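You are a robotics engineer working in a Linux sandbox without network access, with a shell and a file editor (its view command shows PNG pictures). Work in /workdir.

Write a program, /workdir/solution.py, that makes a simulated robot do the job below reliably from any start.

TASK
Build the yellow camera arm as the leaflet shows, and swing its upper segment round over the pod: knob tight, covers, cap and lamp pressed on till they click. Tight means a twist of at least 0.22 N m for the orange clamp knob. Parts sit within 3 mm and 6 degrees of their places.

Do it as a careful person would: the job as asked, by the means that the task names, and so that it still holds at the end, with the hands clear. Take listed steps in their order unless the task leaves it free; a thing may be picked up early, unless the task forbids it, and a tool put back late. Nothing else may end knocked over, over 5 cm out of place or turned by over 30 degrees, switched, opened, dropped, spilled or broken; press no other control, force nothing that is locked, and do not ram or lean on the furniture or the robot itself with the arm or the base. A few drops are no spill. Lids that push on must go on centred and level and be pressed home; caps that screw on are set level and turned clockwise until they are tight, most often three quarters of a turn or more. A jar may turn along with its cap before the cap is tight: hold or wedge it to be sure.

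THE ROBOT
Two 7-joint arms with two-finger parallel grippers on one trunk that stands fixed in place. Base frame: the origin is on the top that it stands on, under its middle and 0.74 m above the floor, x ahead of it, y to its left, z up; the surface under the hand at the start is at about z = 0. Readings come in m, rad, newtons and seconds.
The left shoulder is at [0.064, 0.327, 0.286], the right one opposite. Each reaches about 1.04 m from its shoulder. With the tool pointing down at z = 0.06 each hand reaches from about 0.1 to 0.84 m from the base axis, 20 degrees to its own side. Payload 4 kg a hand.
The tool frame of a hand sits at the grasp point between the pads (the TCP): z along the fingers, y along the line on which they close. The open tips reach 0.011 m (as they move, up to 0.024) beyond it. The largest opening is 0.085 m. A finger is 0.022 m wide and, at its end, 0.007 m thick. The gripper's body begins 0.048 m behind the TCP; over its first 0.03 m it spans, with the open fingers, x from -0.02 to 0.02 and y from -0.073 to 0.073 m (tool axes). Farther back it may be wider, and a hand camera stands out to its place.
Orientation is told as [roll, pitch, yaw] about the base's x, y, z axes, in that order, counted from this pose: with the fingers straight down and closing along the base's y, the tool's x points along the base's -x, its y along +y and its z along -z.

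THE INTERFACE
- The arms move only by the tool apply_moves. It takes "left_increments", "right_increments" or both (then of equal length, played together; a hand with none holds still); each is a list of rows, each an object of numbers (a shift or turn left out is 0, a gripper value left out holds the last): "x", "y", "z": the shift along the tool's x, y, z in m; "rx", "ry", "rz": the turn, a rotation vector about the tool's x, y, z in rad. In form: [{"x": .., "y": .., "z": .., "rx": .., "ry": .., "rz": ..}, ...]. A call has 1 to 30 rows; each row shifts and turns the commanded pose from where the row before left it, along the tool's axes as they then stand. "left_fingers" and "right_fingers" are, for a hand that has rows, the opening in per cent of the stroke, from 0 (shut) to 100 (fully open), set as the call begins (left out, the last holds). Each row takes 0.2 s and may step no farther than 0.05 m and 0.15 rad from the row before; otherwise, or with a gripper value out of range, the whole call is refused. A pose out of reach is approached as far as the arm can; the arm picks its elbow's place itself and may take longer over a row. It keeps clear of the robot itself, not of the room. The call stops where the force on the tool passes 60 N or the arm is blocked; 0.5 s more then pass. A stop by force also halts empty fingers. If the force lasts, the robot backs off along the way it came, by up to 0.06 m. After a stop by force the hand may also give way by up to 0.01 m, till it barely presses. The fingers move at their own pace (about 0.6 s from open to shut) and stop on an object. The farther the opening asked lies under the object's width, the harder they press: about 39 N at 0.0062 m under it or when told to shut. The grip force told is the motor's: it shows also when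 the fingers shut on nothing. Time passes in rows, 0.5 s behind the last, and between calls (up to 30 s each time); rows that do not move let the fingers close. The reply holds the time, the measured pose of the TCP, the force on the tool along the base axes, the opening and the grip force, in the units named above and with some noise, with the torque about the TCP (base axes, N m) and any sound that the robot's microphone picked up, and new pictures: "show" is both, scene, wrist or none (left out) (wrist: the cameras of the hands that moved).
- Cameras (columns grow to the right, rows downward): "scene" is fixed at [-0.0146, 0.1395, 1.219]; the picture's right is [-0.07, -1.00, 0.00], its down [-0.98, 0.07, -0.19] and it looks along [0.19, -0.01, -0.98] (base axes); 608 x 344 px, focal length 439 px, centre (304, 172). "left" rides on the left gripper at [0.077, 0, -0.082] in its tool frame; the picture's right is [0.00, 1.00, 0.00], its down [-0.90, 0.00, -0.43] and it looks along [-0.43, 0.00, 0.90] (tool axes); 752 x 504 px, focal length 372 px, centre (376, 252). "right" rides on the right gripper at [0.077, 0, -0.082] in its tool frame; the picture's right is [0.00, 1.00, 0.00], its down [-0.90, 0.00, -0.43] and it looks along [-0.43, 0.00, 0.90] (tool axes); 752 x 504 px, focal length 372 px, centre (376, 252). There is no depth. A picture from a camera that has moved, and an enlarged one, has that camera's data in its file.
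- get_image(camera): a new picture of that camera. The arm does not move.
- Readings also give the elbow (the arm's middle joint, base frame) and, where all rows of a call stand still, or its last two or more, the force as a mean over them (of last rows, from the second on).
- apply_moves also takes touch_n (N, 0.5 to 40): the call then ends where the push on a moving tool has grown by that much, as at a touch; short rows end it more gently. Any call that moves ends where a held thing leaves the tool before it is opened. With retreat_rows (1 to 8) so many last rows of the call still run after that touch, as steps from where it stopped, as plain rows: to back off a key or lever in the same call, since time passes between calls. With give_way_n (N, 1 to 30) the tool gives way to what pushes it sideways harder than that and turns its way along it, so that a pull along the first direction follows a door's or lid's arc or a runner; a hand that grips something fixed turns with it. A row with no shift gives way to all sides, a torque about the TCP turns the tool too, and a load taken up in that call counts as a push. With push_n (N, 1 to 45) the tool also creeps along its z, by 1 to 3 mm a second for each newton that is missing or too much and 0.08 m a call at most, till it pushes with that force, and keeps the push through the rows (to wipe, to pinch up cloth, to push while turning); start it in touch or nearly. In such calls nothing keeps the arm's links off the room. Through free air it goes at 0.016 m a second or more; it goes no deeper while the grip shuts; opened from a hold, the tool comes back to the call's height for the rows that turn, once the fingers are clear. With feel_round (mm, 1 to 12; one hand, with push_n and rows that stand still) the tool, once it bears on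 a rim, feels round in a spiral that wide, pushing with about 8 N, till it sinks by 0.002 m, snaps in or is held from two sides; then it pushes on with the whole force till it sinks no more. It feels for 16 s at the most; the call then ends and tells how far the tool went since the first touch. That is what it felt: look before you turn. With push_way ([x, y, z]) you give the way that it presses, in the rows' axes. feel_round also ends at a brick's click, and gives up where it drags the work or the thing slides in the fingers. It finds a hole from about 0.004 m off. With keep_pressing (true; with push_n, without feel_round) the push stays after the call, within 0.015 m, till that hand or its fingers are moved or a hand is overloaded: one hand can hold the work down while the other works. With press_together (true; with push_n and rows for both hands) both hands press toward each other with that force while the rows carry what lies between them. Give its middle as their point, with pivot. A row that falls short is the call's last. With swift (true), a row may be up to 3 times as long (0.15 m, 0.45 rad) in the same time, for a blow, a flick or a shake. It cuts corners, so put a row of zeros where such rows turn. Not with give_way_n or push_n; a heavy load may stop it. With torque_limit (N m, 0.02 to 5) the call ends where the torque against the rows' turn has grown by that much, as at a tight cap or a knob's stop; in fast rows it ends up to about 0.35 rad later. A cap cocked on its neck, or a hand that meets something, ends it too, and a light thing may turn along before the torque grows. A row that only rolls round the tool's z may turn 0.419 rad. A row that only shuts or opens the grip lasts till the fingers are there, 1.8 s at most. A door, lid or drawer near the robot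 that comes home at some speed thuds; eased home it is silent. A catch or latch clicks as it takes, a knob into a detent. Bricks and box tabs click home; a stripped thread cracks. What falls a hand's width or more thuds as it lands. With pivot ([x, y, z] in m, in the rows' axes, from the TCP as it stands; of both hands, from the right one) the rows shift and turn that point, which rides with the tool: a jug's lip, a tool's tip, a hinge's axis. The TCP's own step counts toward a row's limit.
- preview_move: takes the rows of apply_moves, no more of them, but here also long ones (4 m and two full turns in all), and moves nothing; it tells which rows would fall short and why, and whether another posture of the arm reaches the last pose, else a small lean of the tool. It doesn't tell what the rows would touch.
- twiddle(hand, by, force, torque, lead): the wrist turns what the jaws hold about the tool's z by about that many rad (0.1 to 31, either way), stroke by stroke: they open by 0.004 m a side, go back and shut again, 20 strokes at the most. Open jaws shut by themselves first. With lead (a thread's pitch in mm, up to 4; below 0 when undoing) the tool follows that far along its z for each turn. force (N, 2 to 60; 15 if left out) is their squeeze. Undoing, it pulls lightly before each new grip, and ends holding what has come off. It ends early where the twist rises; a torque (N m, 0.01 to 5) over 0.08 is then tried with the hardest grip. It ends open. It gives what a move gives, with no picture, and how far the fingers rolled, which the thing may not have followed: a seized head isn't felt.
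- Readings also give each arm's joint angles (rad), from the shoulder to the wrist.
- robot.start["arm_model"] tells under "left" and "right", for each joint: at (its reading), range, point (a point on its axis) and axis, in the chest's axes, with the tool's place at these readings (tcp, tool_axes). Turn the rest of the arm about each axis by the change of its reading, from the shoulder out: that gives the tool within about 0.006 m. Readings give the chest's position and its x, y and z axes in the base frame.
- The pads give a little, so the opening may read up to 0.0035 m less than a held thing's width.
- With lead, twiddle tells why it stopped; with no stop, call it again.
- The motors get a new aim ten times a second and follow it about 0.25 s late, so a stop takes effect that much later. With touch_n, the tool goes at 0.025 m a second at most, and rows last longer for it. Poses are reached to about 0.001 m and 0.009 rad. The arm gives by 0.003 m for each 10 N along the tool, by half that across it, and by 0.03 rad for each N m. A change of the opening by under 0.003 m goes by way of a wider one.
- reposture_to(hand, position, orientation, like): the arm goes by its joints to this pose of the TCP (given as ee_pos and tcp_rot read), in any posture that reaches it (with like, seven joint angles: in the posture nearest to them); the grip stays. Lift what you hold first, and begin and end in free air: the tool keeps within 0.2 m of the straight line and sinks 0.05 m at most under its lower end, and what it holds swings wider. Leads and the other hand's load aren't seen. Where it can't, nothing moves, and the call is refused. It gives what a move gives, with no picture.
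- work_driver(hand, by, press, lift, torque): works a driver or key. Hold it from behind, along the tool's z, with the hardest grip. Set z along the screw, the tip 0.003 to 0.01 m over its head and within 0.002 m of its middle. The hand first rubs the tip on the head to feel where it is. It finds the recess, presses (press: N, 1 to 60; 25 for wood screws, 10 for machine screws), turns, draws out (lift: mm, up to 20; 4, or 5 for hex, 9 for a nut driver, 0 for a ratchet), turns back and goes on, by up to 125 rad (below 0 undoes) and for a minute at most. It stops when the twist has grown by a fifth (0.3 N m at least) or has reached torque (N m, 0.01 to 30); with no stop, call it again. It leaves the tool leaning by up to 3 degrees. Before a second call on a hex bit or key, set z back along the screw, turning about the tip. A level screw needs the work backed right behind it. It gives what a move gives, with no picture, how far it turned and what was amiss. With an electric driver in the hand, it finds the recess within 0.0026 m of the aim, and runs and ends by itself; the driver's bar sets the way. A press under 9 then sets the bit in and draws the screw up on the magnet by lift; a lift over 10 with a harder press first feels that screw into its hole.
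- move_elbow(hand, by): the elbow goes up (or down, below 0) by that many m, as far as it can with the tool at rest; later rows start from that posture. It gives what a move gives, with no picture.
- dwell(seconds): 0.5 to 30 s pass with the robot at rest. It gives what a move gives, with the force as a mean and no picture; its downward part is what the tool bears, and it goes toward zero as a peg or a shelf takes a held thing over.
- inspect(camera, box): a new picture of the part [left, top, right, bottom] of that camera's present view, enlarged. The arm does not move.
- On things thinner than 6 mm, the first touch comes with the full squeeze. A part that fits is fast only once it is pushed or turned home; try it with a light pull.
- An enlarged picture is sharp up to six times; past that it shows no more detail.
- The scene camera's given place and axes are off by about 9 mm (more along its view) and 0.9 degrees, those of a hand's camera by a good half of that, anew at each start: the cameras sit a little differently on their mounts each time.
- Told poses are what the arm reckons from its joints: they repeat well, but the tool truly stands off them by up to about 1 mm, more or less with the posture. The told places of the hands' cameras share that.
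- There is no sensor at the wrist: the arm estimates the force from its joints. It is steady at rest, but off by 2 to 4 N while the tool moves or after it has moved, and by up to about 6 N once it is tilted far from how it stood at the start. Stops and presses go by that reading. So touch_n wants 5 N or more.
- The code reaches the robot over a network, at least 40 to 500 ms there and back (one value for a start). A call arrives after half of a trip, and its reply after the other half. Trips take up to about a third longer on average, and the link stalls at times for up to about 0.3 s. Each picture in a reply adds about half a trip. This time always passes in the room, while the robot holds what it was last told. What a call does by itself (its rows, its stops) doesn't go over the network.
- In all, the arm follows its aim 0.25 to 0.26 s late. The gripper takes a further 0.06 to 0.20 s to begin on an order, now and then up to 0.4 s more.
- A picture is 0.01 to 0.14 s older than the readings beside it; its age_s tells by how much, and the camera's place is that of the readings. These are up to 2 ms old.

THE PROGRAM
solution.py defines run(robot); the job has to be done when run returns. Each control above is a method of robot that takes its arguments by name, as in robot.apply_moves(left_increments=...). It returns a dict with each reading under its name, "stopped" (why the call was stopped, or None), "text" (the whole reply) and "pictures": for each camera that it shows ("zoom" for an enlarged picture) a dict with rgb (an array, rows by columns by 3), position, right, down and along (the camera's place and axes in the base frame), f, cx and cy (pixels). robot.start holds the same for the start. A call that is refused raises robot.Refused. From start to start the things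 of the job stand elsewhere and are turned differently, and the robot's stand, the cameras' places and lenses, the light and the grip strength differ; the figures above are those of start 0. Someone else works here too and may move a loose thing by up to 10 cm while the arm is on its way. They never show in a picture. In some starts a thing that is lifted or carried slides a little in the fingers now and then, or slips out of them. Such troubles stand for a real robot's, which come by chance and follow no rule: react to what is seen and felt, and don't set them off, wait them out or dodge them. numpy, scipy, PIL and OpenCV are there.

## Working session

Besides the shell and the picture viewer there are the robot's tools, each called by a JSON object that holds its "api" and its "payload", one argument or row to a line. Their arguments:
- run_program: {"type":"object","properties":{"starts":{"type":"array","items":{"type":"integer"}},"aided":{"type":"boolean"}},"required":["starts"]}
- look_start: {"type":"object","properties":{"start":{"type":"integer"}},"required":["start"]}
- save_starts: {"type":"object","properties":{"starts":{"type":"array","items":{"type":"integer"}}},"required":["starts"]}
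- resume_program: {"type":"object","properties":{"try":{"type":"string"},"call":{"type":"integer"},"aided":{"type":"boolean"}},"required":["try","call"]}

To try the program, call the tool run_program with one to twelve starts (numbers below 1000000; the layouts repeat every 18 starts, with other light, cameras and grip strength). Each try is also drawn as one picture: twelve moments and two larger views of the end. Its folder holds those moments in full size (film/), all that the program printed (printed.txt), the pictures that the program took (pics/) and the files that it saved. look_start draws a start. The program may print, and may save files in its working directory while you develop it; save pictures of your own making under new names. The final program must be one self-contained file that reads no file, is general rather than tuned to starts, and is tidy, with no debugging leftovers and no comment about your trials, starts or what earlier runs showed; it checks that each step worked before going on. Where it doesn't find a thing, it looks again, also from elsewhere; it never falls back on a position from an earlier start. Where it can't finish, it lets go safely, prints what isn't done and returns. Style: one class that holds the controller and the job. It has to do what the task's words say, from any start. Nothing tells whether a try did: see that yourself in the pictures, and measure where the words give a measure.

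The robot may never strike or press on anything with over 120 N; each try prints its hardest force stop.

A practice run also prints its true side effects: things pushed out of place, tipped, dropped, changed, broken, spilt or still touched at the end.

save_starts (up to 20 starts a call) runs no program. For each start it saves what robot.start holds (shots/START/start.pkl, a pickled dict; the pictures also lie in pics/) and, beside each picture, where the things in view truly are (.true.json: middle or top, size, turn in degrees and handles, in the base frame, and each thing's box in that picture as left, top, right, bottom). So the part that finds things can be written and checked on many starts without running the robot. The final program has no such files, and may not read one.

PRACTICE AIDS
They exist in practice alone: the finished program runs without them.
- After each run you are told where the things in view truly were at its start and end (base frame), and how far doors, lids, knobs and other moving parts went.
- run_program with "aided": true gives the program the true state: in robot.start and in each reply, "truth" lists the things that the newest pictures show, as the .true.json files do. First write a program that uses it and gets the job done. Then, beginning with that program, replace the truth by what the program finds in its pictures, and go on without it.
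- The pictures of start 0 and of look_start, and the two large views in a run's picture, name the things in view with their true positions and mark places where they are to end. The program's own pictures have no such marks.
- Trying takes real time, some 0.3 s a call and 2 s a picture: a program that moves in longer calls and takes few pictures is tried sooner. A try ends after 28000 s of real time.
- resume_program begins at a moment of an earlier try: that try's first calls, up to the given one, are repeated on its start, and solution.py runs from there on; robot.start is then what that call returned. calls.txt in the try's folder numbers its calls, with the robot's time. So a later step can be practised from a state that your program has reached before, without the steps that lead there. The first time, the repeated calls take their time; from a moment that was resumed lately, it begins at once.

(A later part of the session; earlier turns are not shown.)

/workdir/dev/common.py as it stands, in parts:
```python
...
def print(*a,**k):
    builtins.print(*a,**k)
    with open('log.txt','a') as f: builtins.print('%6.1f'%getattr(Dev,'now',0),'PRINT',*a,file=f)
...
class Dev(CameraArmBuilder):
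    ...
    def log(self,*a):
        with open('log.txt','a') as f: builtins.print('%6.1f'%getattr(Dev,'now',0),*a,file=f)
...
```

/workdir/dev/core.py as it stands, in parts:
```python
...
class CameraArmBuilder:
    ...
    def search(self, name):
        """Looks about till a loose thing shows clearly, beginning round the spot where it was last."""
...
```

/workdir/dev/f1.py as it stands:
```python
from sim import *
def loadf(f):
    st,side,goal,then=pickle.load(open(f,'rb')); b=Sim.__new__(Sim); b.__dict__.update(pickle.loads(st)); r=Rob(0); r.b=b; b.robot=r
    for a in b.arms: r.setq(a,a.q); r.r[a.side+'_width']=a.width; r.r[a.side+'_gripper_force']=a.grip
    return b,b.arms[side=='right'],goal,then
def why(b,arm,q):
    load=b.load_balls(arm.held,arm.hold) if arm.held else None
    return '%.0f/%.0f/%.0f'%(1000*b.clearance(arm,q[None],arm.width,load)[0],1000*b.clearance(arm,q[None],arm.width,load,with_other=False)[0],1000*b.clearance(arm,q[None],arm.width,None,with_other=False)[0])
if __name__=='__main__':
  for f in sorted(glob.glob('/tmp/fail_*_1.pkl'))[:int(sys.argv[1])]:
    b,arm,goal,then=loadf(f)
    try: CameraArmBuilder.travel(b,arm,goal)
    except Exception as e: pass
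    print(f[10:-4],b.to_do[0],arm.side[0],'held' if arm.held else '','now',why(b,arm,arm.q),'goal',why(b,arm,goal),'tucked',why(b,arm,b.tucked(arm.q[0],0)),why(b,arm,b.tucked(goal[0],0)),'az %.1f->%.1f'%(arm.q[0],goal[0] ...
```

```bash
cd /workdir/dev; cat common.py t_j.py t_r.py sim.py sims.sh sm.sh lg.sh vv.py build.py
```

```text
import pickle, time, os, traceback, builtins
NAMES={'bronze thrust ring':'ring','yellow jointed arm':'arm','red locating pin':'pin','test pod':'pod','thick washer':'washer','nylon sleeve':'sleeve','round camera':'camera','orange clamp knob':'knob','long cable cover':'long','short cable cover':'short','grey elbow cap':'cap','green signal lamp':'lamp','parts holder':'holder','camera arm upper segment':'upper'}
class Spy:
    """keeps the newest truth"""
    def __init__(s,r): s.r=r; s.truth={}; s.n=0
    def __getattr__(s,k):
        f=getattr(s.r,k)
        if not callable(f) or k=='Refused': return f
        def g(**a):
            x=f(**a); s.n+=1
            if k in('inspect','get_image'): s.truth={NAMES[t['name']]:t for t in x.get('truth') or [] if t['name'] in NAMES}
            return x
        return g
def print(*a,**k):
    builtins.print(*a,**k)
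    with open('log.txt','a') as f: builtins.print('%6.1f'%getattr(Dev,'now',0),'PRINT',*a,file=f)
def r1(x,n=1): return np.round(np.asarray(x,float),n).tolist()
class Dev(CameraArmBuilder):
    """Logs calls, keeps pictures."""
    def log(self,*a):
        with open('log.txt','a') as f: builtins.print('%6.1f'%getattr(Dev,'now',0),*a,file=f)
    def note(self,r):
        Dev.now=r['time']; self.last=r; return super().note(r)
    def call(self,control,**k):
        try: return super().call(control,**k)
        except self.robot.Refused as e:
            self.log('REFUSED',control,str(e)[:300]); self.last=None; raise
        finally:
            r=self.last
            if r is not None and control!='dwell':
                side=k.get('hand') or ('left' if 'left_increments' in k else 'right')
                arm=self.arms[side=='right']
                known=('time','left_','right_','chest','left joints','right joints')
                extra=[l for l in r['text'].split('\n') if l and not l.startswith(known)]
                opts={a:(len(b) if a.endswith('increments') else r1(b,2) if not isinstance(b,(str,bool)) else b) for a,b in k.items() if a not in('like','position','orientation','hand','push_way')}
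                self.log(' #%d'%self.robot.n,control[:5],side[0],' '.join('%s=%s'%(a.replace(side+'_','')[:9],b) for a,b in opts.items()),'p',r1(arm.pose[:3,3]*1000),'w%.1f'%(arm.width*1000),'g%.0f'%r[side+'_gripper_force'],'F',r[side+'_ft_force'],('q',r1(arm.q,2)) if control=='twiddle' else '','STOP' if r['stopped'] else '',' | '.join(e[:260] for e in extra if not e.startswith(('pic','Pic','scene','truth'))))
    def look(self,arm,points=None):
        v=super().look(arm,points); self.nv=getattr(self,'nv',0)+1
        d=dict(vars(v)); d.pop('image'); d.update(poses=dict(self.poses),held=arm.held,hold=arm.hold,side=arm.side,width=arm.width,lens=arm.lens,truth=self.robot.truth)
        d['rgb']=cv2.imencode('.jpg',v.rgb,[cv2.IMWRITE_JPEG_QUALITY,97,cv2.IMWRITE_JPEG_SAMPLING_FACTOR,cv2.IMWRITE_JPEG_SAMPLING_FACTOR_444])[1]
        pickle.dump(d,open('v%03d.pkl'%self.nv,'wb')); self.log('VIEW',self.nv,arm.side,'zoom %.1f'%(v.f/372)); return v
    def refit(self,view,name,pose,spread,frame=None,within=1.0):
        r=super().refit(view,name,pose,spread,frame,within)
        t=self.robot.truth.get(name); e=''
        if t and name not in('upper',):
            c=carry(r.pose,np.array([0.107*(name=='arm'),0,t['size'][2]/2]))[0]; e='err %s tilt %s'%(r1((c-t['centre'])*1000),t['tilt'])
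        self.log('   fit',name,r1(r.step*np.repeat([1000,1/DEG],3)),'sup %.2f n %d'%(r.support,r.count),e); return r
    def mount(self,name):
        self.log('=====',name,'#%d'%self.robot.n); self.save(); super().mount(name)
    def swing(self):
        self.log('=====','swing','#%d'%self.robot.n); self.save(); super().swing()
    def save(self):
        d={k:v for k,v in vars(self).items() if k not in('robot','last')}
        d['arms']=[Record(**{**vars(a),'first_view':Record(f=a.first_view.f,centre=a.first_view.centre,rgb=np.zeros((504,752,0)))}) for a in self.arms]
        pickle.dump(d,open('state%d.pkl'%self.robot.n,'wb'))
    def plan(self,name,direct):
        p=super().plan(name,direct)
        if not any(a.held for a in self.arms): self.log('PLAN',name,direct,p and (p.arm.side,r1(p.cost),r1(np.arccos(-p.way[0][2,2])/DEG)))
        return p
    def seat(self,arm,tool):
        ok=super().seat(arm,tool); self.log('SEAT',arm.held,r1(ok*1000),r1((arm.pose-tool)[:3,3]*1000),'tilt %.0f'%(np.arccos(-tool[2,2])/DEG)); return ok
    def lose(self,name):
        self.log('LOSE',name); super().lose(name)
    def notice(self,view):
        super().notice(view); self.log('SEEN',' '.join('%s%d'%(n[:4],100*e.score) for n,e in self.best_sightings().items()))

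def resumed(robot,runs,steps=1):
    """runs: list of (run, call); picks the one whose time matches"""
    import glob
    for run,call in runs:
        d=pickle.load(open('/workdir/runs/%s/state%d.pkl'%(run,call),'rb'))
        if all(abs(a.q-robot.start[a.side+'_joint angles']).max()<0.02 for a in d['arms']): break
    else: raise SystemExit('no state')
    b=Dev.__new__(Dev); b.__dict__.update(d); b.robot=Spy(robot); b.robot.n=call; b.note(robot.start)
    if 'to_do' not in d:
        nm=[l.split()[2] for l in open('/workdir/runs/%s/log.txt'%run) if ' ===== ' in l and l.split()[3]=='#%d'%call][0]
        b.to_do=list(STEPS[STEPS.index(nm):])
    b.to_do=b.to_do[:steps]
    return b
def run(robot):
    b=Dev(Spy(robot))
    try: b.build()
    except Exception as e:
        print('FAILED',repr(e)); b.log(traceback.format_exc())
    b.log('CPU %.0f'%time.process_time())
def run(robot):
    PARTS['arm'].squeeze=0.05
    b=resumed(robot,[('015_start1',51),('015_start0',197)],2)
    try: b.build()
    except Exception as e:
        print('FAILED',repr(e)); b.log(traceback.format_exc())
"""kinematic stand-in: tests planning over whole jobs with moved and dropped parts"""
from sd import *
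import traceback, builtins, warnings; warnings.simplefilter('ignore')
class Rob:
    class Refused(Exception): pass
    def __init__(s,i):
        s.start=Fake(i).start; s.b=None; s.r=dict(s.start); s.turned=0; s.worst=[]; s.t=0
    def reply(s,**k):
        return {**s.r,'stopped':None,**k}
    def setq(s,arm,q):
        T=s.b.forward(arm,q)[0]
        s.r[arm.side+'_joint angles']=q.tolist(); s.r[arm.side+'_ee_pos']=T[:3,3].tolist()
        s.r[arm.side+'_tcp_rot']=Rotation.from_matrix(T[:3,:3]*(-1,1,-1)).as_euler('xyz').tolist()
    def apply_moves(s,**k):
        side='left' if 'left_increments' in k else 'right'; arm=s.b.arms[side=='right']; q=arm.q; T=s.b.forward(arm,q)[0]; qs=[]
        for r in k[side+'_increments']:
            st=np.array([r[c] for c in('x','y','z','rx','ry','rz')])
            if norm(st[:3])>0.05 or norm(st[3:])>0.15: raise s.Refused('row')
            T=T@motion(st); q=s.b.approach(arm,q,T,3); qs.append(q); s.t+=0.2
        s.t+=0.7
        sl=s.b.slack(arm,np.array(qs)).min()
        if sl<-0.1: s.worst.append(('slack',round(sl,2),s.b.to_do[0]))
        s.setq(arm,q)
        if side+'_fingers' in k:
            w=k[side+'_fingers']*0.00085; n=s.b.to_do[0]; g=0
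            if n in PARTS and w<PARTS[n].width-0.002 and s.b.grabbing: w,g=PARTS[n].width,20
            s.r[side+'_width']=w; s.r[side+'_gripper_force']=g
        return s.reply(heard='snap')
    def reposture_to(s,hand,position,orientation,like):
        s.setq(s.b.arms[hand=='right'],np.array(like)); s.t+=5; return s.reply()
    def dwell(s,**k): return s.reply()
    def twiddle(s,hand,by,**k):
        arm=s.b.arms[hand=='right']; s.apply_moves(**{hand+'_increments':[dict(x=0,y=0,z=0,rx=0,ry=0,rz=by/20)]*20}); s.turned+=by
        return s.reply(**{'fingers rolled':by,'stopped':'rose' if s.turned>38 else None})
class Sim(CameraArmBuilder):
    grabbing=False
    def log(s,*a): pass
    def look(s,arm,points=None): return Record(pose=arm.pose@arm.lens)
    def refit(s,view,name,pose,spread,frame=None,within=1):
        return Record(move=np.eye(4),step=np.zeros(6),support=1,pose=pose,count=100)
    def notice(s,view):
        for n in s.loose:
            if n in s.true and n not in s.poses:
                s.poses[n]=s.true[n]; s.sightings.append(Record(name=n,pose=s.true[n],middle=s.bounds(n,s.true[n]).mean(0),score=0.9))
    def scatter(s,name,around,radius):
        for _ in range(200):
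            rest=s.template(name,s.rng.choice(LEANS.get(name,(0,)))).rest
            p=shift(*(around[:2]+s.rng.uniform(-radius,radius,2)))@turn('z',s.rng.uniform(0,6.3))@rest
            balls=s.load_balls(name,p); up=s.over_plate(balls[:,:3],0.0)
            if up.all(): p=shift(z=0.008)@p; balls=s.load_balls(name,p)
            P=dict(s.poses); P.pop(name,None); s.poses,P=P,s.poses
            ok=(s.thing_distance(s.arms[0],balls[:,:3]+(0,0,0.03*up.all()),(),False)-balls[:,3]).min()>0.012 and (s.room_distance(balls[:,:3]*(1,1,0)+(0,0,0.05))).min()>0.04 and carry(inv(s.poses['rig']),balls[:,:3])[:,0].min()>-0.42
            s.poses=P
            if ok: return p
        return s.true[name]
    def fetch(s,name):
        if name in s.poses and s.rng.random()<s.pm:
            s.true[name]=s.scatter(name,s.poses[name][:3,3],0.07); s.lose(name)
        s.grabbing=True
        try: return super().fetch(name)
        finally: s.grabbing=False
    def let_go(s,arm,then):
        s.true[arm.held]=arm.pose@arm.hold; super().let_go(arm,then)
    def travel(s,arm,goal):
        st=pickle.dumps({k:v for k,v in vars(s).items() if k!='robot'})
        try: return super().travel(arm,goal)
        except RuntimeError:
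            s.nf+=1; pickle.dump((st,arm.side,goal,()),open('/tmp/fail_%s_%d.pkl'%(s.tag,s.nf),'wb')); raise
def job(i,seed,pm):
    r=Rob(i); b=Sim(r); r.b=b; b.poses,b.clutter=pickle.load(open('/tmp/state%d.pkl'%i,'rb')); b.true=dict(b.poses); b.rng=np.random.default_rng(seed); b.pm=pm; b.tag='%d_%d'%(i,seed); b.nf=0
    b.sightings=[Record(name=n,pose=p,middle=b.bounds(n,p).mean(0),score=0.9) for n,p in b.poses.items() if n!='rig']
    msgs=[]; core.print=lambda m:msgs.append(b.to_do[0]+': '+m.replace('; trying again','')); t=time.time()
    try: b.build(); res='ok'
    except Exception as e:
        res='FAILED '+repr(e)
        if not isinstance(e,RuntimeError): traceback.print_exc(limit=-2)
    from collections import Counter
    if res!='ok': pickle.dump((pickle.dumps({k:v for k,v in vars(b).items() if k!='robot'}),'left',None,()),open('/tmp/end_%s.pkl'%b.tag,'wb'))
    print(i,seed,res[:6]+res[21:50],*(('%.0fs'%r.t,dict(Counter(msgs)),[(float(w[1]),w[2]) for w in sorted(r.worst)[:1]]) if msgs or r.worst or res!='ok' else ()),end='\n' if msgs or r.worst or res!='ok' else '; ',flush=True)
if __name__=='__main__':
    for seed in map(int,sys.argv[1:]):
        for i in (1,2,3,5,6,9,10,11,13,14,15,16): job(i,seed,0.7*(seed>0))
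#!/bin/bash
cd /workdir/dev; python3 build.py core; rm -f /tmp/fail_* /tmp/end_*
(timeout 560 python3 sim.py $1 > /tmp/s0.txt 2>&1 & timeout 560 python3 sim.py $2 > /tmp/s1.txt 2>&1; wait); cat /tmp/s0.txt /tmp/s1.txt | sed -e 's/[0-9]* [0-9]* ok; //g' | cut -c1-250; echo; grep -oh ' ok' /tmp/s0.txt /tmp/s1.txt | wc -l
#!/bin/bash
# sm.sh run : odd events only
for d in /workdir/runs/$1*; do echo "== $(basename $d)"; python3 - $d <<'PY'
import sys,re
out=[]; L=open(sys.argv[1]+'/log.txt').read().split('\n'); step=''
for l in L:
    w=l.split()
    if len(w)<2: continue
    if w[1]=='=====': step=w[2]
    m=re.search(r'fit (\w+) .* sup ([\d.]+) n (\d+)',l)
    if m and float(m[2])<0.5: out.append('%s low:%s %s'%(w[0],m[1],m[2]))
    if w[1]=='SEAT' and abs(float(w[3]))>2.5 and w[2]!='knob': out.append('%s seat:%s %s'%(w[0],w[2],w[3]))
    if 'feel_roun' in l: out.append('%s feel:%s'%(w[0],step))
    if w[1] in('REFUSED','PRINT'): out.append(w[0]+' '+' '.join(w[2:9]).replace('; trying again',''))
    if w[1]=='TIGHT': out.append('tight %.1f/%.1f'%(float(w[3]),float(w[4])))
    if 'push_n' in l and 'snap' in l: out.append('%s@%s'%(step,re.search(r'push_n=(\d+)',l)[1]))
    if 'thud' in l or 'crack' in l: out.append(w[0]+' THUD')
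    if 'STOP' in l and 'touch_n' not in l and 'twidd' not in l and 'feel_r' not in l: out.append(w[0]+' stop')
print(' | '.join(out)[:900])
PY
done
#!/bin/bash
# lg.sh run [from] [to] : compact log
f=$(ls -d /workdir/runs/$1 /workdir/runs/$1* 2>/dev/null|head -1)/log.txt
awk -v a="${2:-0}" -v b="${3:-99999}" '$1+0>=a && $1+0<=b' $f | grep -v ' dwell ' | sed -e 's/increment=/n/; s/q3 [-0-9.]*//; s/, /,/g; s/  */ /g; s/stopped in row/row/; s/ (left hand)//; s/ (right hand)//; s/the force on the tool changed by as much as was asked.*/touch/; s/push_way=[^ ]*//' | cut -c1-${W:-210}
"""vv.py run n[:name] ... : views with the model drawn on (poses as they stood before the fit)"""
from off import *
def getv(run,n):
    d=pickle.load(open((glob.glob('/workdir/runs/%s/v%03d.pkl'%(run,n))+glob.glob('/workdir/runs/%s*/v%03d.pkl'%(run,n)))[0],'rb')); v=Record(**d)
    if v.rgb.ndim<3: v.rgb=cv2.imdecode(v.rgb,1)
    v.image=cv2.GaussianBlur(np.sqrt(v.rgb.astype('f4')/255),(0,0),0.7); return v
if __name__=='__main__':
  ims=[];names=[]; n_=len(sys.argv)-2; W=752 if n_<=4 else 600 if n_<=9 else 450; H=W*504//752
  for a in sys.argv[2:]:
    run=sys.argv[1]
    if '/' in a: run,a=a.split('/')
    n,*nm=a.split(':'); v=getv(run,int(n)); P=dict(v.poses)
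    if v.held: P[v.held]=v.tool@v.hold
    nm=[x for x in nm if x in P]
    ims.append(draw(v,[(SHAPES[x],P[x]) for x in nm],crop=False,size=(W,H)) if nm else cv2.resize((255*(v.rgb/255.)**0.75).astype('u1'),(W,H),interpolation=cv2.INTER_AREA)); names.append(a)
  if os.path.exists('/workdir/dev/t.png'): os.remove('/workdir/dev/t.png')
  sheet(ims,min(n_,2 if n_<=4 else 3 if n_<=9 else 4),(W,H),names)
"""build.py [devfile]: joins dev/src/*.py (and a dev tail) into solution.py; the plain join goes to dev/core.py"""
import glob,sys
src=''.join(open(f).read() for f in sorted(glob.glob('/workdir/dev/src/*.py')))
open('/workdir/dev/core.py','w').write(src)
if len(sys.argv)>1 and sys.argv[1]=='core': sys.exit()
tail=''.join('\n\n'+open(f).read() for f in sys.argv[1:])
open('/workdir/solution.py','w').write(src+tail)
```

```bash
cd /workdir; dev/sm.sh 018; cat dev/off.py dev/sd.py dev/f2.py
```

```text
== 018_start12
214.5 low:pin 0.47 | 305.9 the fingers missed the washer | tight 2.4/38.6 | 628.3 low:cap 0.43 | 628.3 the cap is not where it was | 641.0 low:cap 0.43 | 641.0 the cap is not where it was | 653.7 low:cap 0.45 | cap@13 | 680.5 low:cap 0.48 | lamp@13
== 018_start15
99.7 the ring slipped out of the fingers; | 182.1 seat:arm 27.9 | 198.1 stop | 228.9 low:lower 0.49 | 240.2 low:pin 0.47 | tight 2.4/38.6 | cap@13 | 748.6 low:sleeve 0.00 | lamp@13
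== 018_start2
254.5 low:pin 0.45 | tight 2.4/38.6 | 603.2 seat:cap 2.6 | cap@13 | lamp@13
== 018_start3
109.4 the ring slipped out of the fingers; | 207.2 the pin slipped out of the fingers; | 238.1 the pin slipped out of the fingers; | 248.6 no hand can get at the pin; | 258.1 no hand can get at the pin; | 267.4 no hand can get at the pin; | 276.4 no hand can get at the pin; | 285.7 no hand can get at the pin; | 294.9 no hand can get at the pin; | 294.9 FAILED RuntimeError('the pin could not be put
== 018_start4
181.2 low:pin 0.49 | 209.5 low:pin 0.46 | tight 2.4/38.6 | lamp@13
== 018_start5
3.7 stop | 3.7 FAILED RuntimeError('the right arm was held up
== 018_start7
196.0 low:pin 0.38 | 196.0 the pin is not where it was | 206.1 low:pin 0.38 | 206.1 the pin is not where it was | tight 2.4/38.6 | cap@17 | lamp@13
== 018_start9
208.9 low:pin 0.48 | 240.0 low:pin 0.47 | tight 2.4/38.6 | 580.4 low:cap 0.44 | 580.4 low:cap 0.46 | 580.4 low:cap 0.45 | cap@13 | 618.6 the short slipped out of the fingers;
"""offline helpers"""
import os; os.environ['OMP_NUM_THREADS']=os.environ['OPENBLAS_NUM_THREADS']='1'
import sys,pickle,glob,time,os; sys.path.insert(0,'/workdir/dev')
from fake import Fake
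from core import *
import core
np.set_printoptions(precision=2,suppress=True,linewidth=170)
B=CameraArmBuilder(Fake(0))
def load(f,err=np.eye(4),width=0.085):
    p=pickle.load(open(f,'rb')) if isinstance(f,str) else f
    T=shift(*p['position']); T[:3,:3]=np.transpose([p['right'],p['down'],p['along']])
    a=Record(lens_error=err,pose=p.get('tool',T@inv(LENS)@turn('z',0)),width=p.get('width',width))
    if 'tool' not in p: a.pose=T@inv(LENS@turn('z',np.pi/2))
    v=B.view_of(a,p); v.told=T; v.width=a.width; return v
def draw(view,bodies,hiders=(),scale=1,gamma=0.75,crop=True,size=None):
    e=B.visible_edges(view,bodies,hiders,(bodies[0][1][:3,3],9))
    px=B.pixels(view,e[:,:3]); im=(255*(view.rgb/255.)**gamma).astype('u1')
    lo=np.array([0,0]);hi=np.array(im.shape[1::-1])
    if crop and len(px): lo=np.maximum(px.min(0)-12,0).astype(int); hi=np.minimum(px.max(0)+12,hi).astype(int)
    im=im[lo[1]:hi[1],lo[0]:hi[0]]
    if size: scale=min(size[0]/im.shape[1],size[1]/im.shape[0])
    im=cv2.resize(im,None,fx=scale,fy=scale,interpolation=cv2.INTER_CUBIC)
    for u,v in (px-lo+0.5)*scale-0.5: cv2.circle(im,(int(u*16),int(v*16)),12,(255,0,255),-1,cv2.LINE_AA,4)
    return im
def sheet(ims,cols,size,names=None,out='/workdir/dev/t.png'):
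    W=np.zeros((size[1]*((len(ims)+cols-1)//cols),size[0]*cols,3),'u1')
    for i,m in enumerate(ims):
        m=m[:size[1],:size[0]].copy()
        if names: cv2.putText(m,names[i],(2,12),0,0.45,(255,255,0))
        W[i//cols*size[1]:,i%cols*size[0]:][:m.shape[0],:m.shape[1]]=m
    cv2.imwrite(out,W[...,::-1])
def ortho(view,O,ex,ez,xr,zr,res,step,gamma=0.7):
    xs=np.arange(xr[0],xr[1],res); zs=np.arange(zr[1],zr[0],-res)
    P=np.asarray(O)+MM*(xs[None,:,None]*np.asarray(ex)+zs[:,None,None]*np.asarray(ez))
    im=cv2.remap(view.rgb,B.pixels(view,P).astype('f4'),None,cv2.INTER_CUBIC)
    im=(255*(im/255.)**gamma).astype(np.uint8); ov=im.copy()
    for x in np.arange(np.ceil(xr[0]/step)*step,xr[1],step):
        u=int(round((x-xr[0])/res)); cv2.line(ov,(u,0),(u,im.shape[0]),(255,0,0),1); cv2.putText(im,'%d'%round(x),(u+1,10),0,0.35,(255,255,0))
    for z in np.arange(np.ceil(zr[0]/step)*step,zr[1],step):
        v=int(round((zr[1]-z)/res)); cv2.line(ov,(0,v),(im.shape[1],v),(255,0,0),1); cv2.putText(im,'%d'%round(z),(0,v-1),0,0.35,(255,255,0))
    return cv2.addWeighted(im,0.75,ov,0.25,0)
"""survey data"""
from vv import *
NAMES={'bronze thrust ring':'ring','yellow jointed arm':'arm','red locating pin':'pin','test pod':'pod','thick washer':'washer','nylon sleeve':'sleeve','round camera':'camera','orange clamp knob':'knob','long cable cover':'long','short cable cover':'short','grey elbow cap':'cap','green signal lamp':'lamp','parts holder':'holder'}
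STARTS=(1,2,3,5,6,9,10,11,13,14,15,16)
def loadv(f):
    d=pickle.load(open(f,'rb')); v=Record(**d); v.file=f
    v.image=cv2.GaussianBlur(np.sqrt(v.rgb.astype('f4')/255),(0,0),0.7); return v
def data(s):
    D='/workdir/runs/013_start%d/'%s
    vs=[loadv(f) for f in sorted(glob.glob(D+'v*.pkl'))]
    T={}
    for t in pickle.load(open(D+'truth.pkl','rb')).values():
        if t['name'] in NAMES:
            n=NAMES[t['name']]
            T[n]=shift(*t['centre'])@turn('z',t['yaw']*DEG)@turn('x',t['tilt']*DEG)@shift(z=-t['size'][2]/2)
            if n=='arm': T[n]=T[n]@turn('z',np.pi)@shift(-0.107)
    return vs,T,vs[-1].poses['rig']
from f1 import *
def top(b,name=None,size=500):
    im=np.full((size,int(size*1.6),3),230,'u1'); sc=size/0.9
    P=lambda p:(np.stack([im.shape[1]/2-p[...,1]*sc,size*0.95-p[...,0]*sc],-1)).astype(np.int32)
    c=carry(b.poses['rig'],REAR[b.clutter<=0])
    for u,v in P(c[::7]): cv2.circle(im,(int(u),int(v)),1,(150,150,150),-1)
    for n,p in b.poses.items():
        for s in SHAPES[n]:
            if s.hollow: continue
            pts=carry(p,b.contours(s,np.array([0,0,9.]),0.004)[:,:3]); cv2.polylines(im,[cv2.convexHull(P(pts))],True,(255,0,0) if n==name else (0,0,160),1)
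        cv2.putText(im,n[:4],tuple(map(int,P(p[:3,3]))),0,0.4,(0,0,0))
    for a in b.arms: cv2.circle(im,tuple(map(int,P(a.shoulder))),int(0.058*sc),(0,120,0),2)
    cv2.circle(im,tuple(map(int,P(np.zeros(3)))),int(0.058*sc),(0,120,0),2)
    return im
if __name__=='__main__':
    fs=sorted(glob.glob('/tmp/end_*'))[:6]; ims=[]
    for f in fs:
        b=loadf(f)[0]; n=b.to_do[0]
        if n in b.true and n not in b.poses: b.poses[n]=b.true[n]
        ims.append(top(b,n,400))
    if os.path.exists('t.png'): os.remove('t.png')
    sheet(ims,2,(640,400),[f[9:-4] for f in fs])
```

```bash
cd /workdir; for s in 7 12 9; do echo == $s; grep -B2 -E "fit .* sup 0\.[0-4]" runs/018_start$s/log.txt | grep -E "VIEW|fit" | cut -c1-140; done
```

```text
== 7
 196.0 VIEW 16 left zoom 2.7
 196.0    fit pin [0.5, -0.6, -0.1, 0.0, 0.4, 2.2] sup 0.38 n 189 err [1.4, -0.6, 0.3] tilt 84
 206.1 VIEW 18 left zoom 3.2
 206.1    fit pin [-0.5, -3.4, -1.6, 0.0, 3.0, 5.7] sup 0.38 n 193 err [1.7, -0.7, -1.6] tilt 84
== 12
 214.5 VIEW 16 left zoom 2.9
 214.5    fit pin [-0.2, -0.4, -0.1, 0.0, 0.2, 1.7] sup 0.47 n 196 err [1.3, -0.1, 0.3] tilt 84
 628.3 VIEW 30 right zoom 3.7
 628.3    fit cap [-0.9, 2.4, 0.0, 0.0, 0.0, 0.0] sup 0.43 n 250 err [0.8, 0.5, -0.5] tilt 0
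 641.0 VIEW 32 right zoom 4.1
 641.0    fit cap [0.6, 0.3, 0.0, 0.0, 0.0, 0.0] sup 0.43 n 252 err [0.9, 0.4, -0.5] tilt 0
 653.7 VIEW 34 right zoom 3.7
 653.7    fit cap [0.6, -0.2, 0.0, 0.0, 0.0, 0.0] sup 0.45 n 250 err [1.0, 0.2, -0.5] tilt 0
 680.5 VIEW 36 right zoom 3.0
 680.5    fit cap [0.8, -0.5, 0.7, 0.0, 0.0, 0.0] sup 0.48 n 243 err [0.2, 0.4, -0.2] tilt 0
== 9
 208.9 VIEW 16 left zoom 3.7
 208.9    fit pin [0.5, 0.1, -1.1, 0.0, -0.2, 0.8] sup 0.48 n 207 err [-0.0, -0.3, -0.1] tilt 84
 240.0 VIEW 18 left zoom 4.5
 240.0    fit pin [0.3, 0.2, 2.2, 0.0, 0.0, 0.0] sup 0.47 n 141 err [-0.2, 0.2, 1.3] tilt 1
 580.4 VIEW 28 left zoom 1.9
 580.4    fit cap [-1.3, -0.0, 0.6, 0.0, 1.3, -0.0] sup 0.44 n 208 err [0.2, -0.3, -0.7] tilt 1
 580.4    fit cap [2.9, 0.0, -0.1, 0.0, -12.4, 0.0] sup 0.46 n 220 err [-0.4, 2.6, 0.2] tilt 1
 580.4    fit cap [-0.1, 0.1, 0.3, -0.0, 0.3, -0.0] sup 0.45 n 219 err [-0.4, 2.5, -0.0] tilt 1
```

```bash
cd /workdir/dev; python3 vv.py 018_start7 16 16:pin 018_start9/18 018_start12/30 018_start12/30:cap 018_start12/36 018_start9/28 018_start9/28:cap 018_start9/18:pin
```

```text
(no output)
```

View /workdir/dev/t.png

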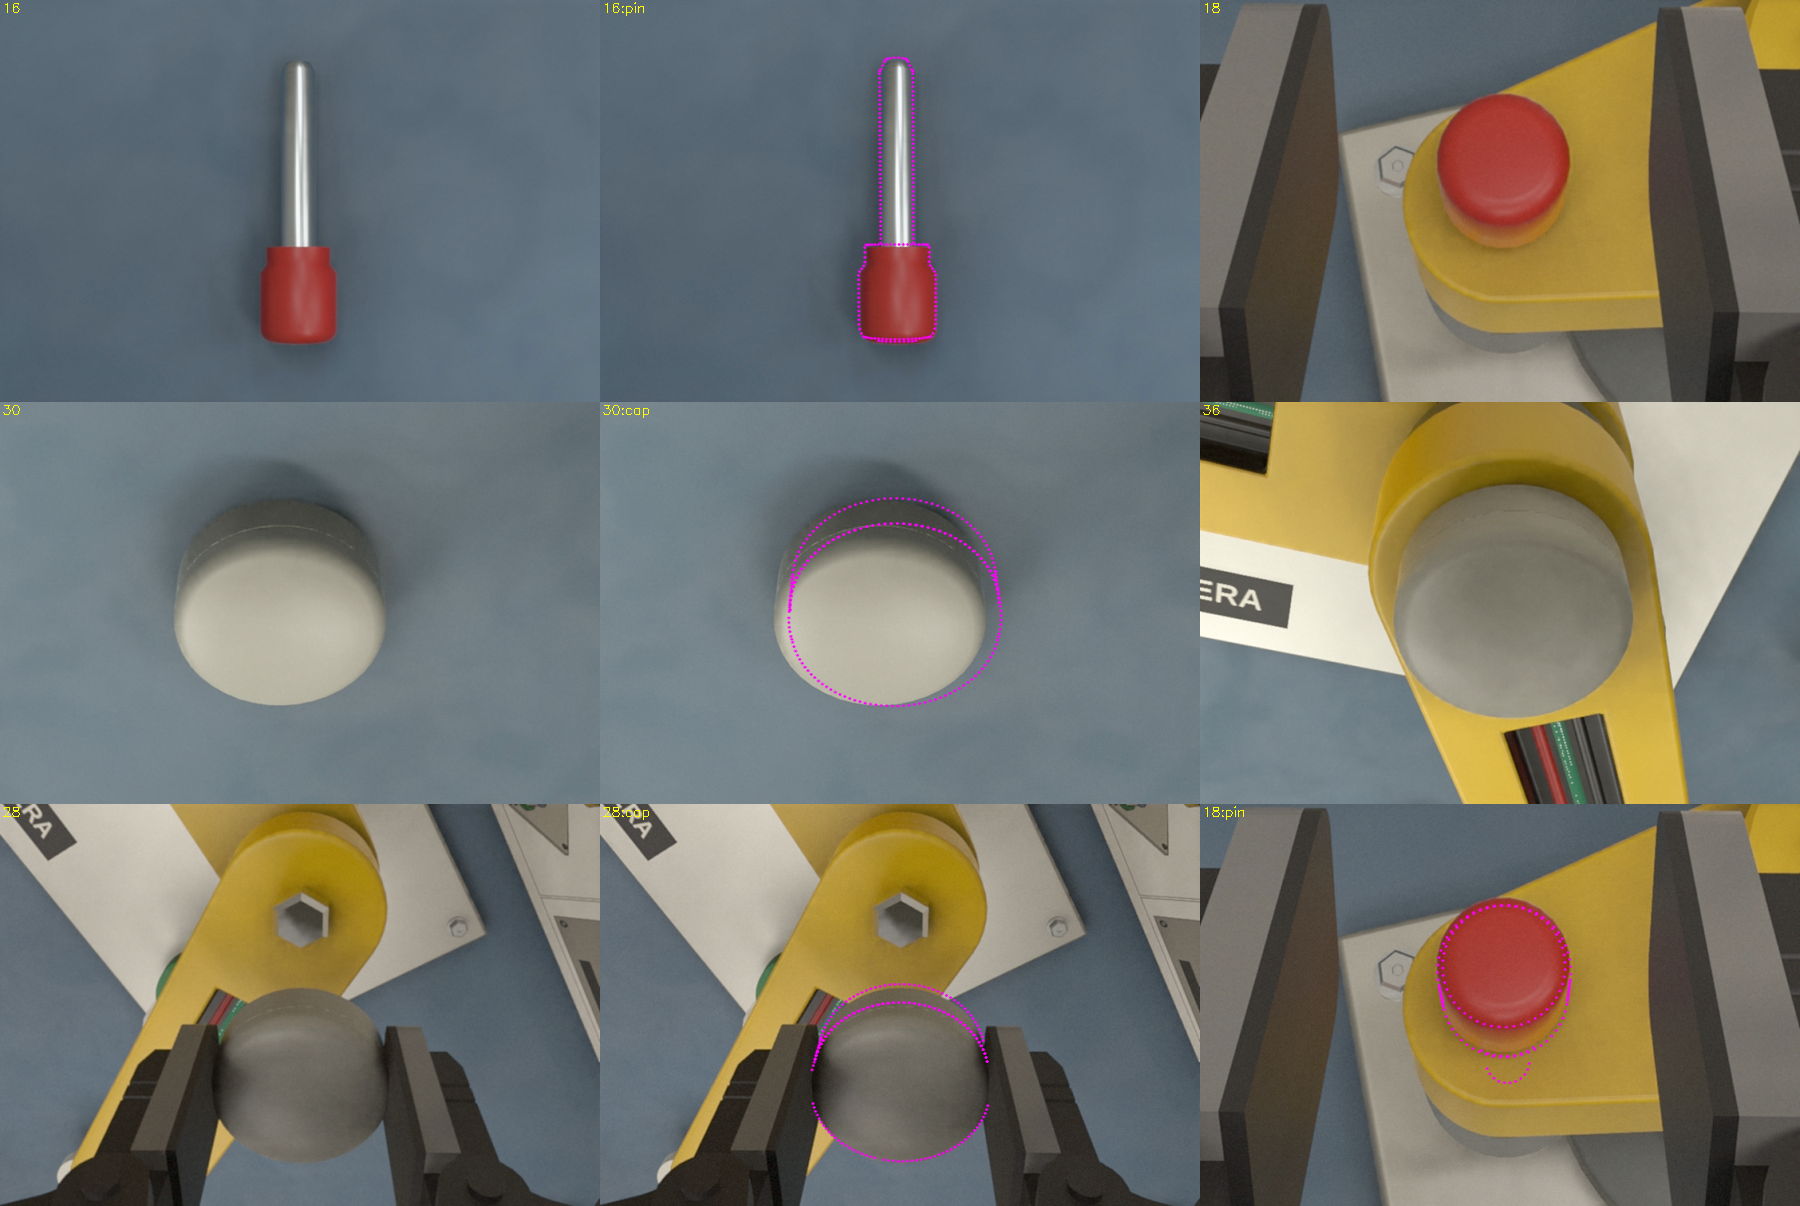

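```bash
cd /workdir; grep -h -B2 "not where it was" runs/01[4-8]*/log.txt | grep " fit " | awk '{print $3,$(NF-9),$(NF-8),$(NF-7),$(NF-6),$(NF-5),$(NF-4),$(NF-3),$(NF-2)}' | head -20; python3 - <<'E'
import glob,re,collections,numpy as np
d=collections.defaultdict(list)
for f in glob.glob('/workdir/runs/018*/log.txt'):
    for l in open(f):
        m=re.search(r'fit (\w+) .* sup ([\d.]+)',l)
        if m: d[m[1]].append(float(m[2]))
for k,v in d.items(): print(k,len(v),np.percentile(v,[0,10,50,100]).round(2))
E
W=200 dev/lg.sh 018_start12 285 312; W=200 dev/lg.sh 018_start15 735 775;  W=200 dev/lg.sh 018_start15 165 205
```

```text
cap sup 0.43 n 250 err [0.8, 0.5, -0.5]
cap sup 0.43 n 252 err [0.9, 0.4, -0.5]
pin sup 0.38 n 189 err [1.4, -0.6, 0.3]
pin sup 0.38 n 193 err [1.7, -0.7, -1.6]
pod 21 [0.61 0.76 0.8  0.93]
rig 33 [0.61 0.64 0.71 0.92]
ring 23 [0.6  0.66 0.76 0.92]
arm 23 [0.53 0.54 0.7  0.82]
pin 39 [0.38 0.47 0.55 0.83]
lower 12 [0.49 0.52 0.63 0.79]
upper 33 [0.66 0.72 0.8  0.97]
washer 19 [0.68 0.72 0.78 0.89]
knob 20 [0.58 0.62 0.69 0.84]
cap 22 [0.43 0.44 0.58 0.68]
short 19 [0.79 0.82 0.85 0.97]
long 18 [0.78 0.81 0.89 0.97]
sleeve 24 [0.   0.72 0.83 0.88]
camera 25 [0.66 0.73 0.81 0.9 ]
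lamp 18 [0.71 0.72 0.84 0.94]
 285.3 VIEW 21 left zoom 1.3
 285.3 fit upper [0.1,-0.1,0.0,0.0,0.0,0.0] sup 0.81 n 443 
 285.3 SWING 120.08 0.07
 285.3 ===== washer #128
 285.3 PLAN washer True ('left',0.8,15.0)
 287.3 #129 apply l n1 fingers=60.0 p [362.5,-49.7,211.1] w50.8 g0 F [1.1,-0.8,0.1] 
 288.8 #130 apply l n2 p [362.1,-50.9,272.0] w50.8 g0 F [-0.3,0.6,0.4] 
 294.3 #131 repos l p [308.2,444.7,158.2] w50.8 g0 F [0.5,-1.1,0.2] 
 295.7 #132 apply l n2 p [307.7,443.9,97.8] w50.8 g0 F [-0.9,-0.1,0.7] 
 297.1 VIEW 22 left zoom 3.7
 297.1 fit washer [-1.0,1.3,0.0,0.0,0.0,0.0] sup 0.70 n 266 err [0.1,0.6,0.0] tilt 0
 299.1 #135 apply l n2 p [300.3,434.5,44.7] w50.8 g0 F [0.8,-0.1,0.2] 
 300.8 #136 apply l n4 touch_n=8.0 p [297.4,429.0,25.3] w50.8 g0 F [1.5,-0.6,1.5] 
 302.5 #137 apply l n1 fingers=0.0 p [297.4,429.1,25.7] w0.0 g20 F [-0.2,-0.9,1.6] 
 304.2 #138 apply l n1 fingers=60.0 p [297.8,428.4,25.1] w51.2 g0 F [1.0,-0.5,-0.2] 
 305.9 #139 apply l n4 p [308.7,445.4,98.9] w51.2 g0 F [0.5,-0.9,-1.1] 
 305.9 LOSE washer
 305.9 PRINT the fingers missed the washer; trying again
 308.2 #140 apply l n6 p [296.0,428.7,320.2] w51.2 g0 F [1.2,-0.4,-2.2] 
 309.5 #141 apply l n1 fingers=100.0 p [296.2,428.8,319.9] w85.2 g0 F [1.8,-0.6,-2.5] 
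 310.9 VIEW 23 left zoom 1.0
 310.9 SEEN shor95 came95 long95 wash92 hold90 lamp85 slee81 cap76 knob76
 310.9 PLAN washer True ('left',1.0,15.0)
 735.3 #344 apply l n4 touch_n=8.0 p [317.4,302.9,35.3] w52.0 g0 F [-4.8,-0.2,-0.2] 
 737.0 #345 apply l n1 fingers=0.0 p [317.4,302.5,35.2] w37.1 g24 F [-4.6,1.8,-0.6] 
 738.2 #346 apply l n3 p [316.5,302.2,96.3] w37.1 g24 F [-0.8,1.2,-2.4] 
 745.8 #347 repos l p [358.0,61.4,321.8] w37.1 g24 F [0.6,-1.5,-2.9] 
 747.5 #348 apply l n2 p [357.0,60.9,263.0] w37.1 g25 F [0.5,-2.3,-3.3] 
 748.6 VIEW 46 left zoom 2.3
 748.6 fit camera [0.0,0.1,-0.9,0.0,-0.2,0.0] sup 0.89 n 324 err [-0.1,-0.2,1.0] tilt 0
 748.6 fit sleeve [0.0,0.0,0.0,0.0,0.0,0.0] sup 0.00 n 0 err [0.3,0.2,-0.2] tilt 0
 750.2 #351 apply l n4 p [350.6,49.2,231.9] w37.1 g25 F [0.7,-3.4,-1.4] 
 754.8 #352 apply l n20 touch_n=10.0 p [350.9,49.1,181.2] w37.1 g24 F [0.5,-2.7,6.9] 
 754.8 SEAT camera 0.6 [0.3,-0.2,0.6] tilt 50
 756.6 #353 apply l n1 fingers=56.47 p [350.9,49.1,181.3] w48.3 g0 F [2.1,-1.6,-0.6] 
 758.6 #354 apply l n7 p [357.8,61.8,259.4] w48.3 g0 F [1.0,-3.7,-0.6] 
 759.7 VIEW 47 left zoom 3.3
 759.7 fit camera [0.4,0.4,0.2,0.0,0.0,0.0] sup 0.90 n 367 err [-0.5,-0.3,-0.2] tilt 0
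 759.7 ===== lamp #356
 759.7 PLAN lamp True ('left',0.1,0.0)
 760.9 #357 apply l n1 fingers=44.71 p [357.6,61.7,259.1] w38.4 g0 F [0.2,-2.8,0.1] 
 762.0 #358 apply l n2 p [358.3,62.4,319.2] w38.4 g0 F [1.1,-2.1,0.3] 
 765.9 #359 apply l n12 p [424.8,-236.7,103.8] w38.4 g0 F [-1.5,-2.5,-0.6] 
 766.9 VIEW 48 left zoom 4.1
 766.9 fit lamp [0.2,0.7,0.0,0.0,0.0,0.0] sup 0.78 n 197 err [-0.7,0.5,0.0] tilt 0
 768.9 #362 apply l n2 p [425.2,-237.8,49.9] w38.4 g0 F [-0.8,-0.9,-1.6] 
 770.4 #363 apply l n4 touch_n=8.0 p [424.8,-236.4,28.8] w38.4 g0 F [-2.6,-0.9,-0.3] 
 771.5 #364 apply l n1 fingers=0.0 p [424.8,-236.4,29.0] w24.1 g24 F [-2.2,-1.1,0.4] 
 772.7 #365 apply l n3 p [424.5,-236.1,88.2] w24.1 g25 F [-2.2,-1.8,-0.9] 
 169.3 #90 repos l p [369.5,210.6,225.8] w49.0 g24 F [-0.9,-0.7,-5.6] 
 170.4 VIEW 15 left zoom 1.0
 170.4 fit arm [0.3,0.1,-0.9,-0.1,0.1,0.0] sup 0.60 n 408 err [0.3,-0.6,1.5] tilt 0
 170.4 fit rig [0.1,-0.2,0.4,0.0,0.0,0.0] sup 0.66 n 234 
 172.9 #93 apply l n8 p [449.8,209.5,197.4] w49.0 g24 F [-3.2,-1.9,-5.0] 
 177.6 #94 apply l n30 touch_n=10.0 p [449.9,209.5,148.8] w49.0 g25 F [-0.8,-1.2,-2.3] STOP row 21: touch
 179.1 #95 apply l n13 touch_n=10.0 p [450.0,209.9,148.5] w49.0 g25 F [-0.9,-1.7,-2.8] STOP row 4: touch
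 180.6 #96 apply l n12 touch_n=10.0 p [449.8,210.4,148.1] w49.0 g25 F [-1.1,-3.2,-3.8] STOP row 4: touch
 182.1 #97 apply l n12 touch_n=10.0 p [449.8,210.8,147.9] w49.0 g25 F [0.5,-3.1,-4.4] STOP row 4: touch
 182.1 SEAT arm 27.9 [-0.1,1.4,32.8] tilt 0
 183.0 #98 apply l n1 fingers=71.53 p [449.9,212.2,148.4] w60.9 g0 F [-1.4,0.2,-0.6] 
 186.0 #99 apply l n12 p [369.4,210.2,225.1] w60.9 g0 F [-0.1,-1.0,-0.3] 
 187.2 #100 apply l n3 p [450.2,272.6,276.7] w60.9 g0 F [-0.6,0.0,0.7] 
 188.4 #101 apply l n1 fingers=25.88 p [450.0,272.6,276.5] w21.8 g0 F [-1.2,-0.2,-0.2] 
 190.4 #102 apply l n7 p [450.1,272.5,216.2] w21.8 g0 F [-1.7,-1.7,0.0] 
 192.8 #103 apply l n20 touch_n=10.0 p [450.6,272.4,199.0] w21.8 g0 F [-3.0,-0.4,2.1] STOP row 9: touch
 195.0 #104 apply l n8 push_n=20.0 p [451.1,273.9,192.3] w22.1 g2 F [-3.0,2.0,12.7] 
 197.1 #105 apply l n8 push_n=35.0 p [451.7,272.8,162.0] w23.5 g5 F [-8.8,1.6,35.0] 
 198.1 #106 apply l n8 p [451.7,273.0,162.6] w21.8 g0 F [-2.0,-2.2,2.9] STOP row 2: the held thing left the tool; the commanded pose is now the measured one
 199.3 #107 apply l n1 fingers=71.53 p [451.5,273.1,162.5] w60.9 g0 F [-1.7,-1.4,1.0] 
 200.4 VIEW 16 left zoom 1.0
 200.4 fit arm [0.3,-1.5,1.2,0.0,0.0,1.3] sup 0.60 n 393 err [-0.5,0.7,1.4] tilt 1
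 200.4 ===== pin #109
 201.6 #110 apply l n2 p [450.8,273.8,222.3] w60.9 g0 F [-0.4,-0.2,-2.6] 
 204.3 #111 repos l p [227.8,559.2,139.1] w60.9 g0 F [-2.8,-0.2,0.6] 
```

```bash
cd /workdir; grep twidd runs/018_start2/log.txt | sed -n '1p;15,17p' | cut -c1-600; ls runs/018_start2 | grep -v pkl; tail -5 runs/018_start2/calls.txt | cut -c1-200; W=150 dev/lg.sh 018_start3 190 250 | grep -v VIEW
```

```text
 363.7  #164 twidd l by=2.4 force=20.0 torque=0.32 lead=1.25 p [399.7, 119.0, 186.5] w58.4 g0 F [0.5, -0.5, 0.2] ('q', [-0.04, 0.5, -0.85, 1.82, 0.42, 1.02, 0.79])  fingers rolled: 2.409 | strokes: 2
 547.4  #192 twidd l by=2.4 force=20.0 torque=0.32 lead=1.25 p [399.7, 119.1, 179.1] w57.2 g0 F [1.4, 2.2, 1.1] ('q', [0.19, 0.42, -0.5, 1.84, 0.25, 0.95, 0.96])  fingers rolled: 2.409 | strokes: 2
 560.5  #194 twidd l by=2.4 force=20.0 torque=0.32 lead=1.25 p [399.7, 119.5, 180.1] w57.2 g0 F [2.2, 2.0, 1.1] ('q', [0.18, 0.42, -0.5, 1.84, 0.24, 0.95, 0.97])  fingers rolled: 2.409 | strokes: 2
 577.4  #196 twidd l by=2.4 force=20.0 torque=0.32 lead=1.25 p [400.8, 121.0, 180.0] w56.8 g0 F [1.7, 0.6, 1.0] ('q', [0.55, 0.36, 0.0, 1.86, -0.0, 0.92, -0.93]) STOP fingers rolled: 0.035 | strokes: 2 | stopped: the twist at the wrist rose to the torque asked for
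calls.txt
film
film.png
log.txt
pics
printed.txt
solution.py
315 787.5 s apply_moves
316 790.2 s apply_moves
317 792.0 s apply_moves
318 793.3 s dwell
319 793.6 s inspect
 190.1 #94 apply r n4 p [260.1,-24.9,149.3] w60.9 g0 F [-0.1,-0.3,0.1] 
 191.7 #95 apply r n1 fingers=100.0 p [260.1,-25.0,148.6] w85.3 g0 F [1.4,0.9,-0.5] 
 193.2 fit pin [-0.3,-0.7,-2.8,0.0,2.2,-0.4] sup 0.51 n 190 err [0.4,-0.1,-3.4] tilt 84
 193.2 PLAN pin True ('right',2.8,15.0)
 195.6 #98 apply r n1 fingers=37.65 p [260.1,-25.0,148.5] w32.0 g0 F [1.3,0.7,0.0] 
 197.5 #99 apply r n5 p [262.6,48.1,101.0] w32.0 g0 F [-0.5,0.0,0.3] 
 198.9 fit pin [-0.0,0.5,-0.3,0.0,-1.8,-0.3] sup 0.52 n 219 err [-0.1,0.5,0.5] tilt 84
 200.7 #102 apply r n2 p [260.4,32.8,47.7] w32.0 g0 F [-0.9,0.6,0.3] 
 202.4 #103 apply r n4 touch_n=8.0 p [259.6,27.5,27.8] w32.0 g0 F [-0.1,0.6,0.4] 
 203.9 #104 apply r n1 fingers=0.0 p [260.0,27.7,28.3] w17.7 g31 F [-1.0,0.3,-1.1] 
 205.7 LOSE pin
 207.2 #106 apply r n1 fingers=32.94 p [259.6,27.7,88.3] w27.9 g0 F [-1.2,0.2,-1.3] 
 207.2 #106 apply r n4 p [259.6,27.7,88.3] w27.9 g0 F [-1.2,0.2,-1.3] 
 207.2 PRINT the pin slipped out of the fingers; trying again
 209.3 #107 apply r n6 p [255.6,0.4,320.1] w27.9 g0 F [0.0,0.8,-0.6] 
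 210.9 #108 apply r n1 fingers=100.0 p [255.8,0.8,319.9] w85.3 g0 F [1.4,-0.7,0.2] 
 212.4 SEEN wash96 came95 long93 shor93 hold91 cap82 lamp82 pin80 knob78 slee72
 216.2 #111 apply r n5 p [250.4,-43.9,148.7] w85.3 g0 F [0.6,1.0,1.4] 
 217.6 fit pin [0.1,-0.2,1.0,0.0,0.1,0.1] sup 0.51 n 195 err [-0.5,-0.2,0.8] tilt 84
 217.6 PLAN pin True ('right',2.5,30.0)
 219.9 #114 apply r n1 fingers=37.65 p [250.3,-43.9,148.6] w32.3 g0 F [-0.3,0.6,0.5] 
 221.9 #115 apply r n6 p [260.0,50.2,93.8] w32.3 g0 F [-1.8,1.2,1.2] 
 223.3 fit pin [0.0,-0.4,-0.1,0.0,0.2,0.2] sup 0.53 n 212 err [-0.0,-0.2,0.7] tilt 84
 225.3 #118 apply r n2 p [257.5,23.8,44.7] w32.3 g0 F [-0.3,1.0,0.6] 
 227.1 #119 apply r n4 touch_n=8.0 p [256.4,13.6,28.5] w32.3 g0 F [-1.7,1.6,0.3] 
 228.7 #120 apply r n1 fingers=0.0 p [256.5,13.6,28.5] w17.7 g31 F [-0.9,0.2,0.5] 
 230.1 #121 apply r n3 p [255.7,12.9,89.1] w17.7 g31 F [-1.5,0.1,-1.3] 
 236.7 LOSE pin
 238.1 #123 apply r n1 fingers=32.94 p [382.2,93.8,200.1] w27.9 g0 F [-1.6,0.3,-1.2] 
 238.1 #123 repos r p [382.2,93.8,200.1] w27.9 g0 F [-1.6,0.3,-1.2] 
 238.1 PRINT the pin slipped out of the fingers; trying again
 239.8 #124 apply r n4 p [308.9,107.2,311.5] w27.9 g0 F [-1.1,1.2,-0.3] 
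 241.3 #125 apply r n1 fingers=100.0 p [308.5,107.3,310.8] w85.3 g0 F [-0.5,0.8,0.2] 
 242.7 SEEN wash96 came95 long93 shor93 hold91 cap82 lamp82 knob78 slee72 pin67
 247.3 #128 apply r n7 p [133.6,27.9,148.2] w85.3 g0 F [-0.7,0.9,-0.7] 
 248.6 fit pin [-0.7,0.5,1.0,0.0,0.3,1.3] sup 0.53 n 196 err [0.2,0.1,0.5] tilt 84
 248.6 PLAN pin True None
 248.6 PLAN pin False None
 248.6 LOSE pin
 248.6 PRINT no hand can get at the pin; trying again
```

```bash
cd /workdir/dev; cat f1.py fake.py; time ./sims.sh "1 3" "2 4"; python3 f2.py
```

```text
from sim import *
def loadf(f):
    st,side,goal,then=pickle.load(open(f,'rb')); b=Sim.__new__(Sim); b.__dict__.update(pickle.loads(st)); r=Rob(0); r.b=b; b.robot=r
    for a in b.arms: r.setq(a,a.q); r.r[a.side+'_width']=a.width; r.r[a.side+'_gripper_force']=a.grip
    return b,b.arms[side=='right'],goal,then
def why(b,arm,q):
    load=b.load_balls(arm.held,arm.hold) if arm.held else None
    return '%.0f/%.0f/%.0f'%(1000*b.clearance(arm,q[None],arm.width,load)[0],1000*b.clearance(arm,q[None],arm.width,load,with_other=False)[0],1000*b.clearance(arm,q[None],arm.width,None,with_other=False)[0])
if __name__=='__main__':
  for f in sorted(glob.glob('/tmp/fail_*_1.pkl'))[:int(sys.argv[1])]:
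    b,arm,goal,then=loadf(f)
    try: CameraArmBuilder.travel(b,arm,goal)
    except Exception as e: pass
    print(f[10:-4],b.to_do[0],arm.side[0],'held' if arm.held else '','now',why(b,arm,arm.q),'goal',why(b,arm,goal),'tucked',why(b,arm,b.tucked(arm.q[0],0)),why(b,arm,b.tucked(goal[0],0)),'az %.1f->%.1f'%(arm.q[0],goal[0]),'other',b.other(arm).q[:2])
import pickle,json,glob,numpy as np,sys,time
sys.path.insert(0,'/workdir'); sys.path.insert(0,'/workdir/dev')
class Fake:
    class Refused(Exception): pass
    def __init__(s,i):
        s.start=pickle.load(open(f'/workdir/shots/{i}/start.pkl','rb'))
        d={}
        for f in glob.glob(f'/workdir/shots/{i}/pics/*.true.json'):
            for t in json.load(open(f))['things']: d[t['name']]=t
        s.start['truth']=list(d.values())
13 1 FAILEDthe pin could not be put in i 141s {'pin: no hand can get at the pin': 8} []
5 2 FAILEDthe arm could not be put in i 112s {'arm: no hand can get at the arm': 8} []
9 2 FAILEDthe pin could not be put in i 257s {'pin: no hand can get at the pin': 8} []
11 2 FAILEDthe pin could not be put in i 128s {'pin: no hand can get at the pin': 8} []
5 4 FAILEDthe short could not be put in 896s {'short: no hand can get at the short': 8} []

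43
real	1m29.413s
user	2m41.615s
sys	0m2.247s
```

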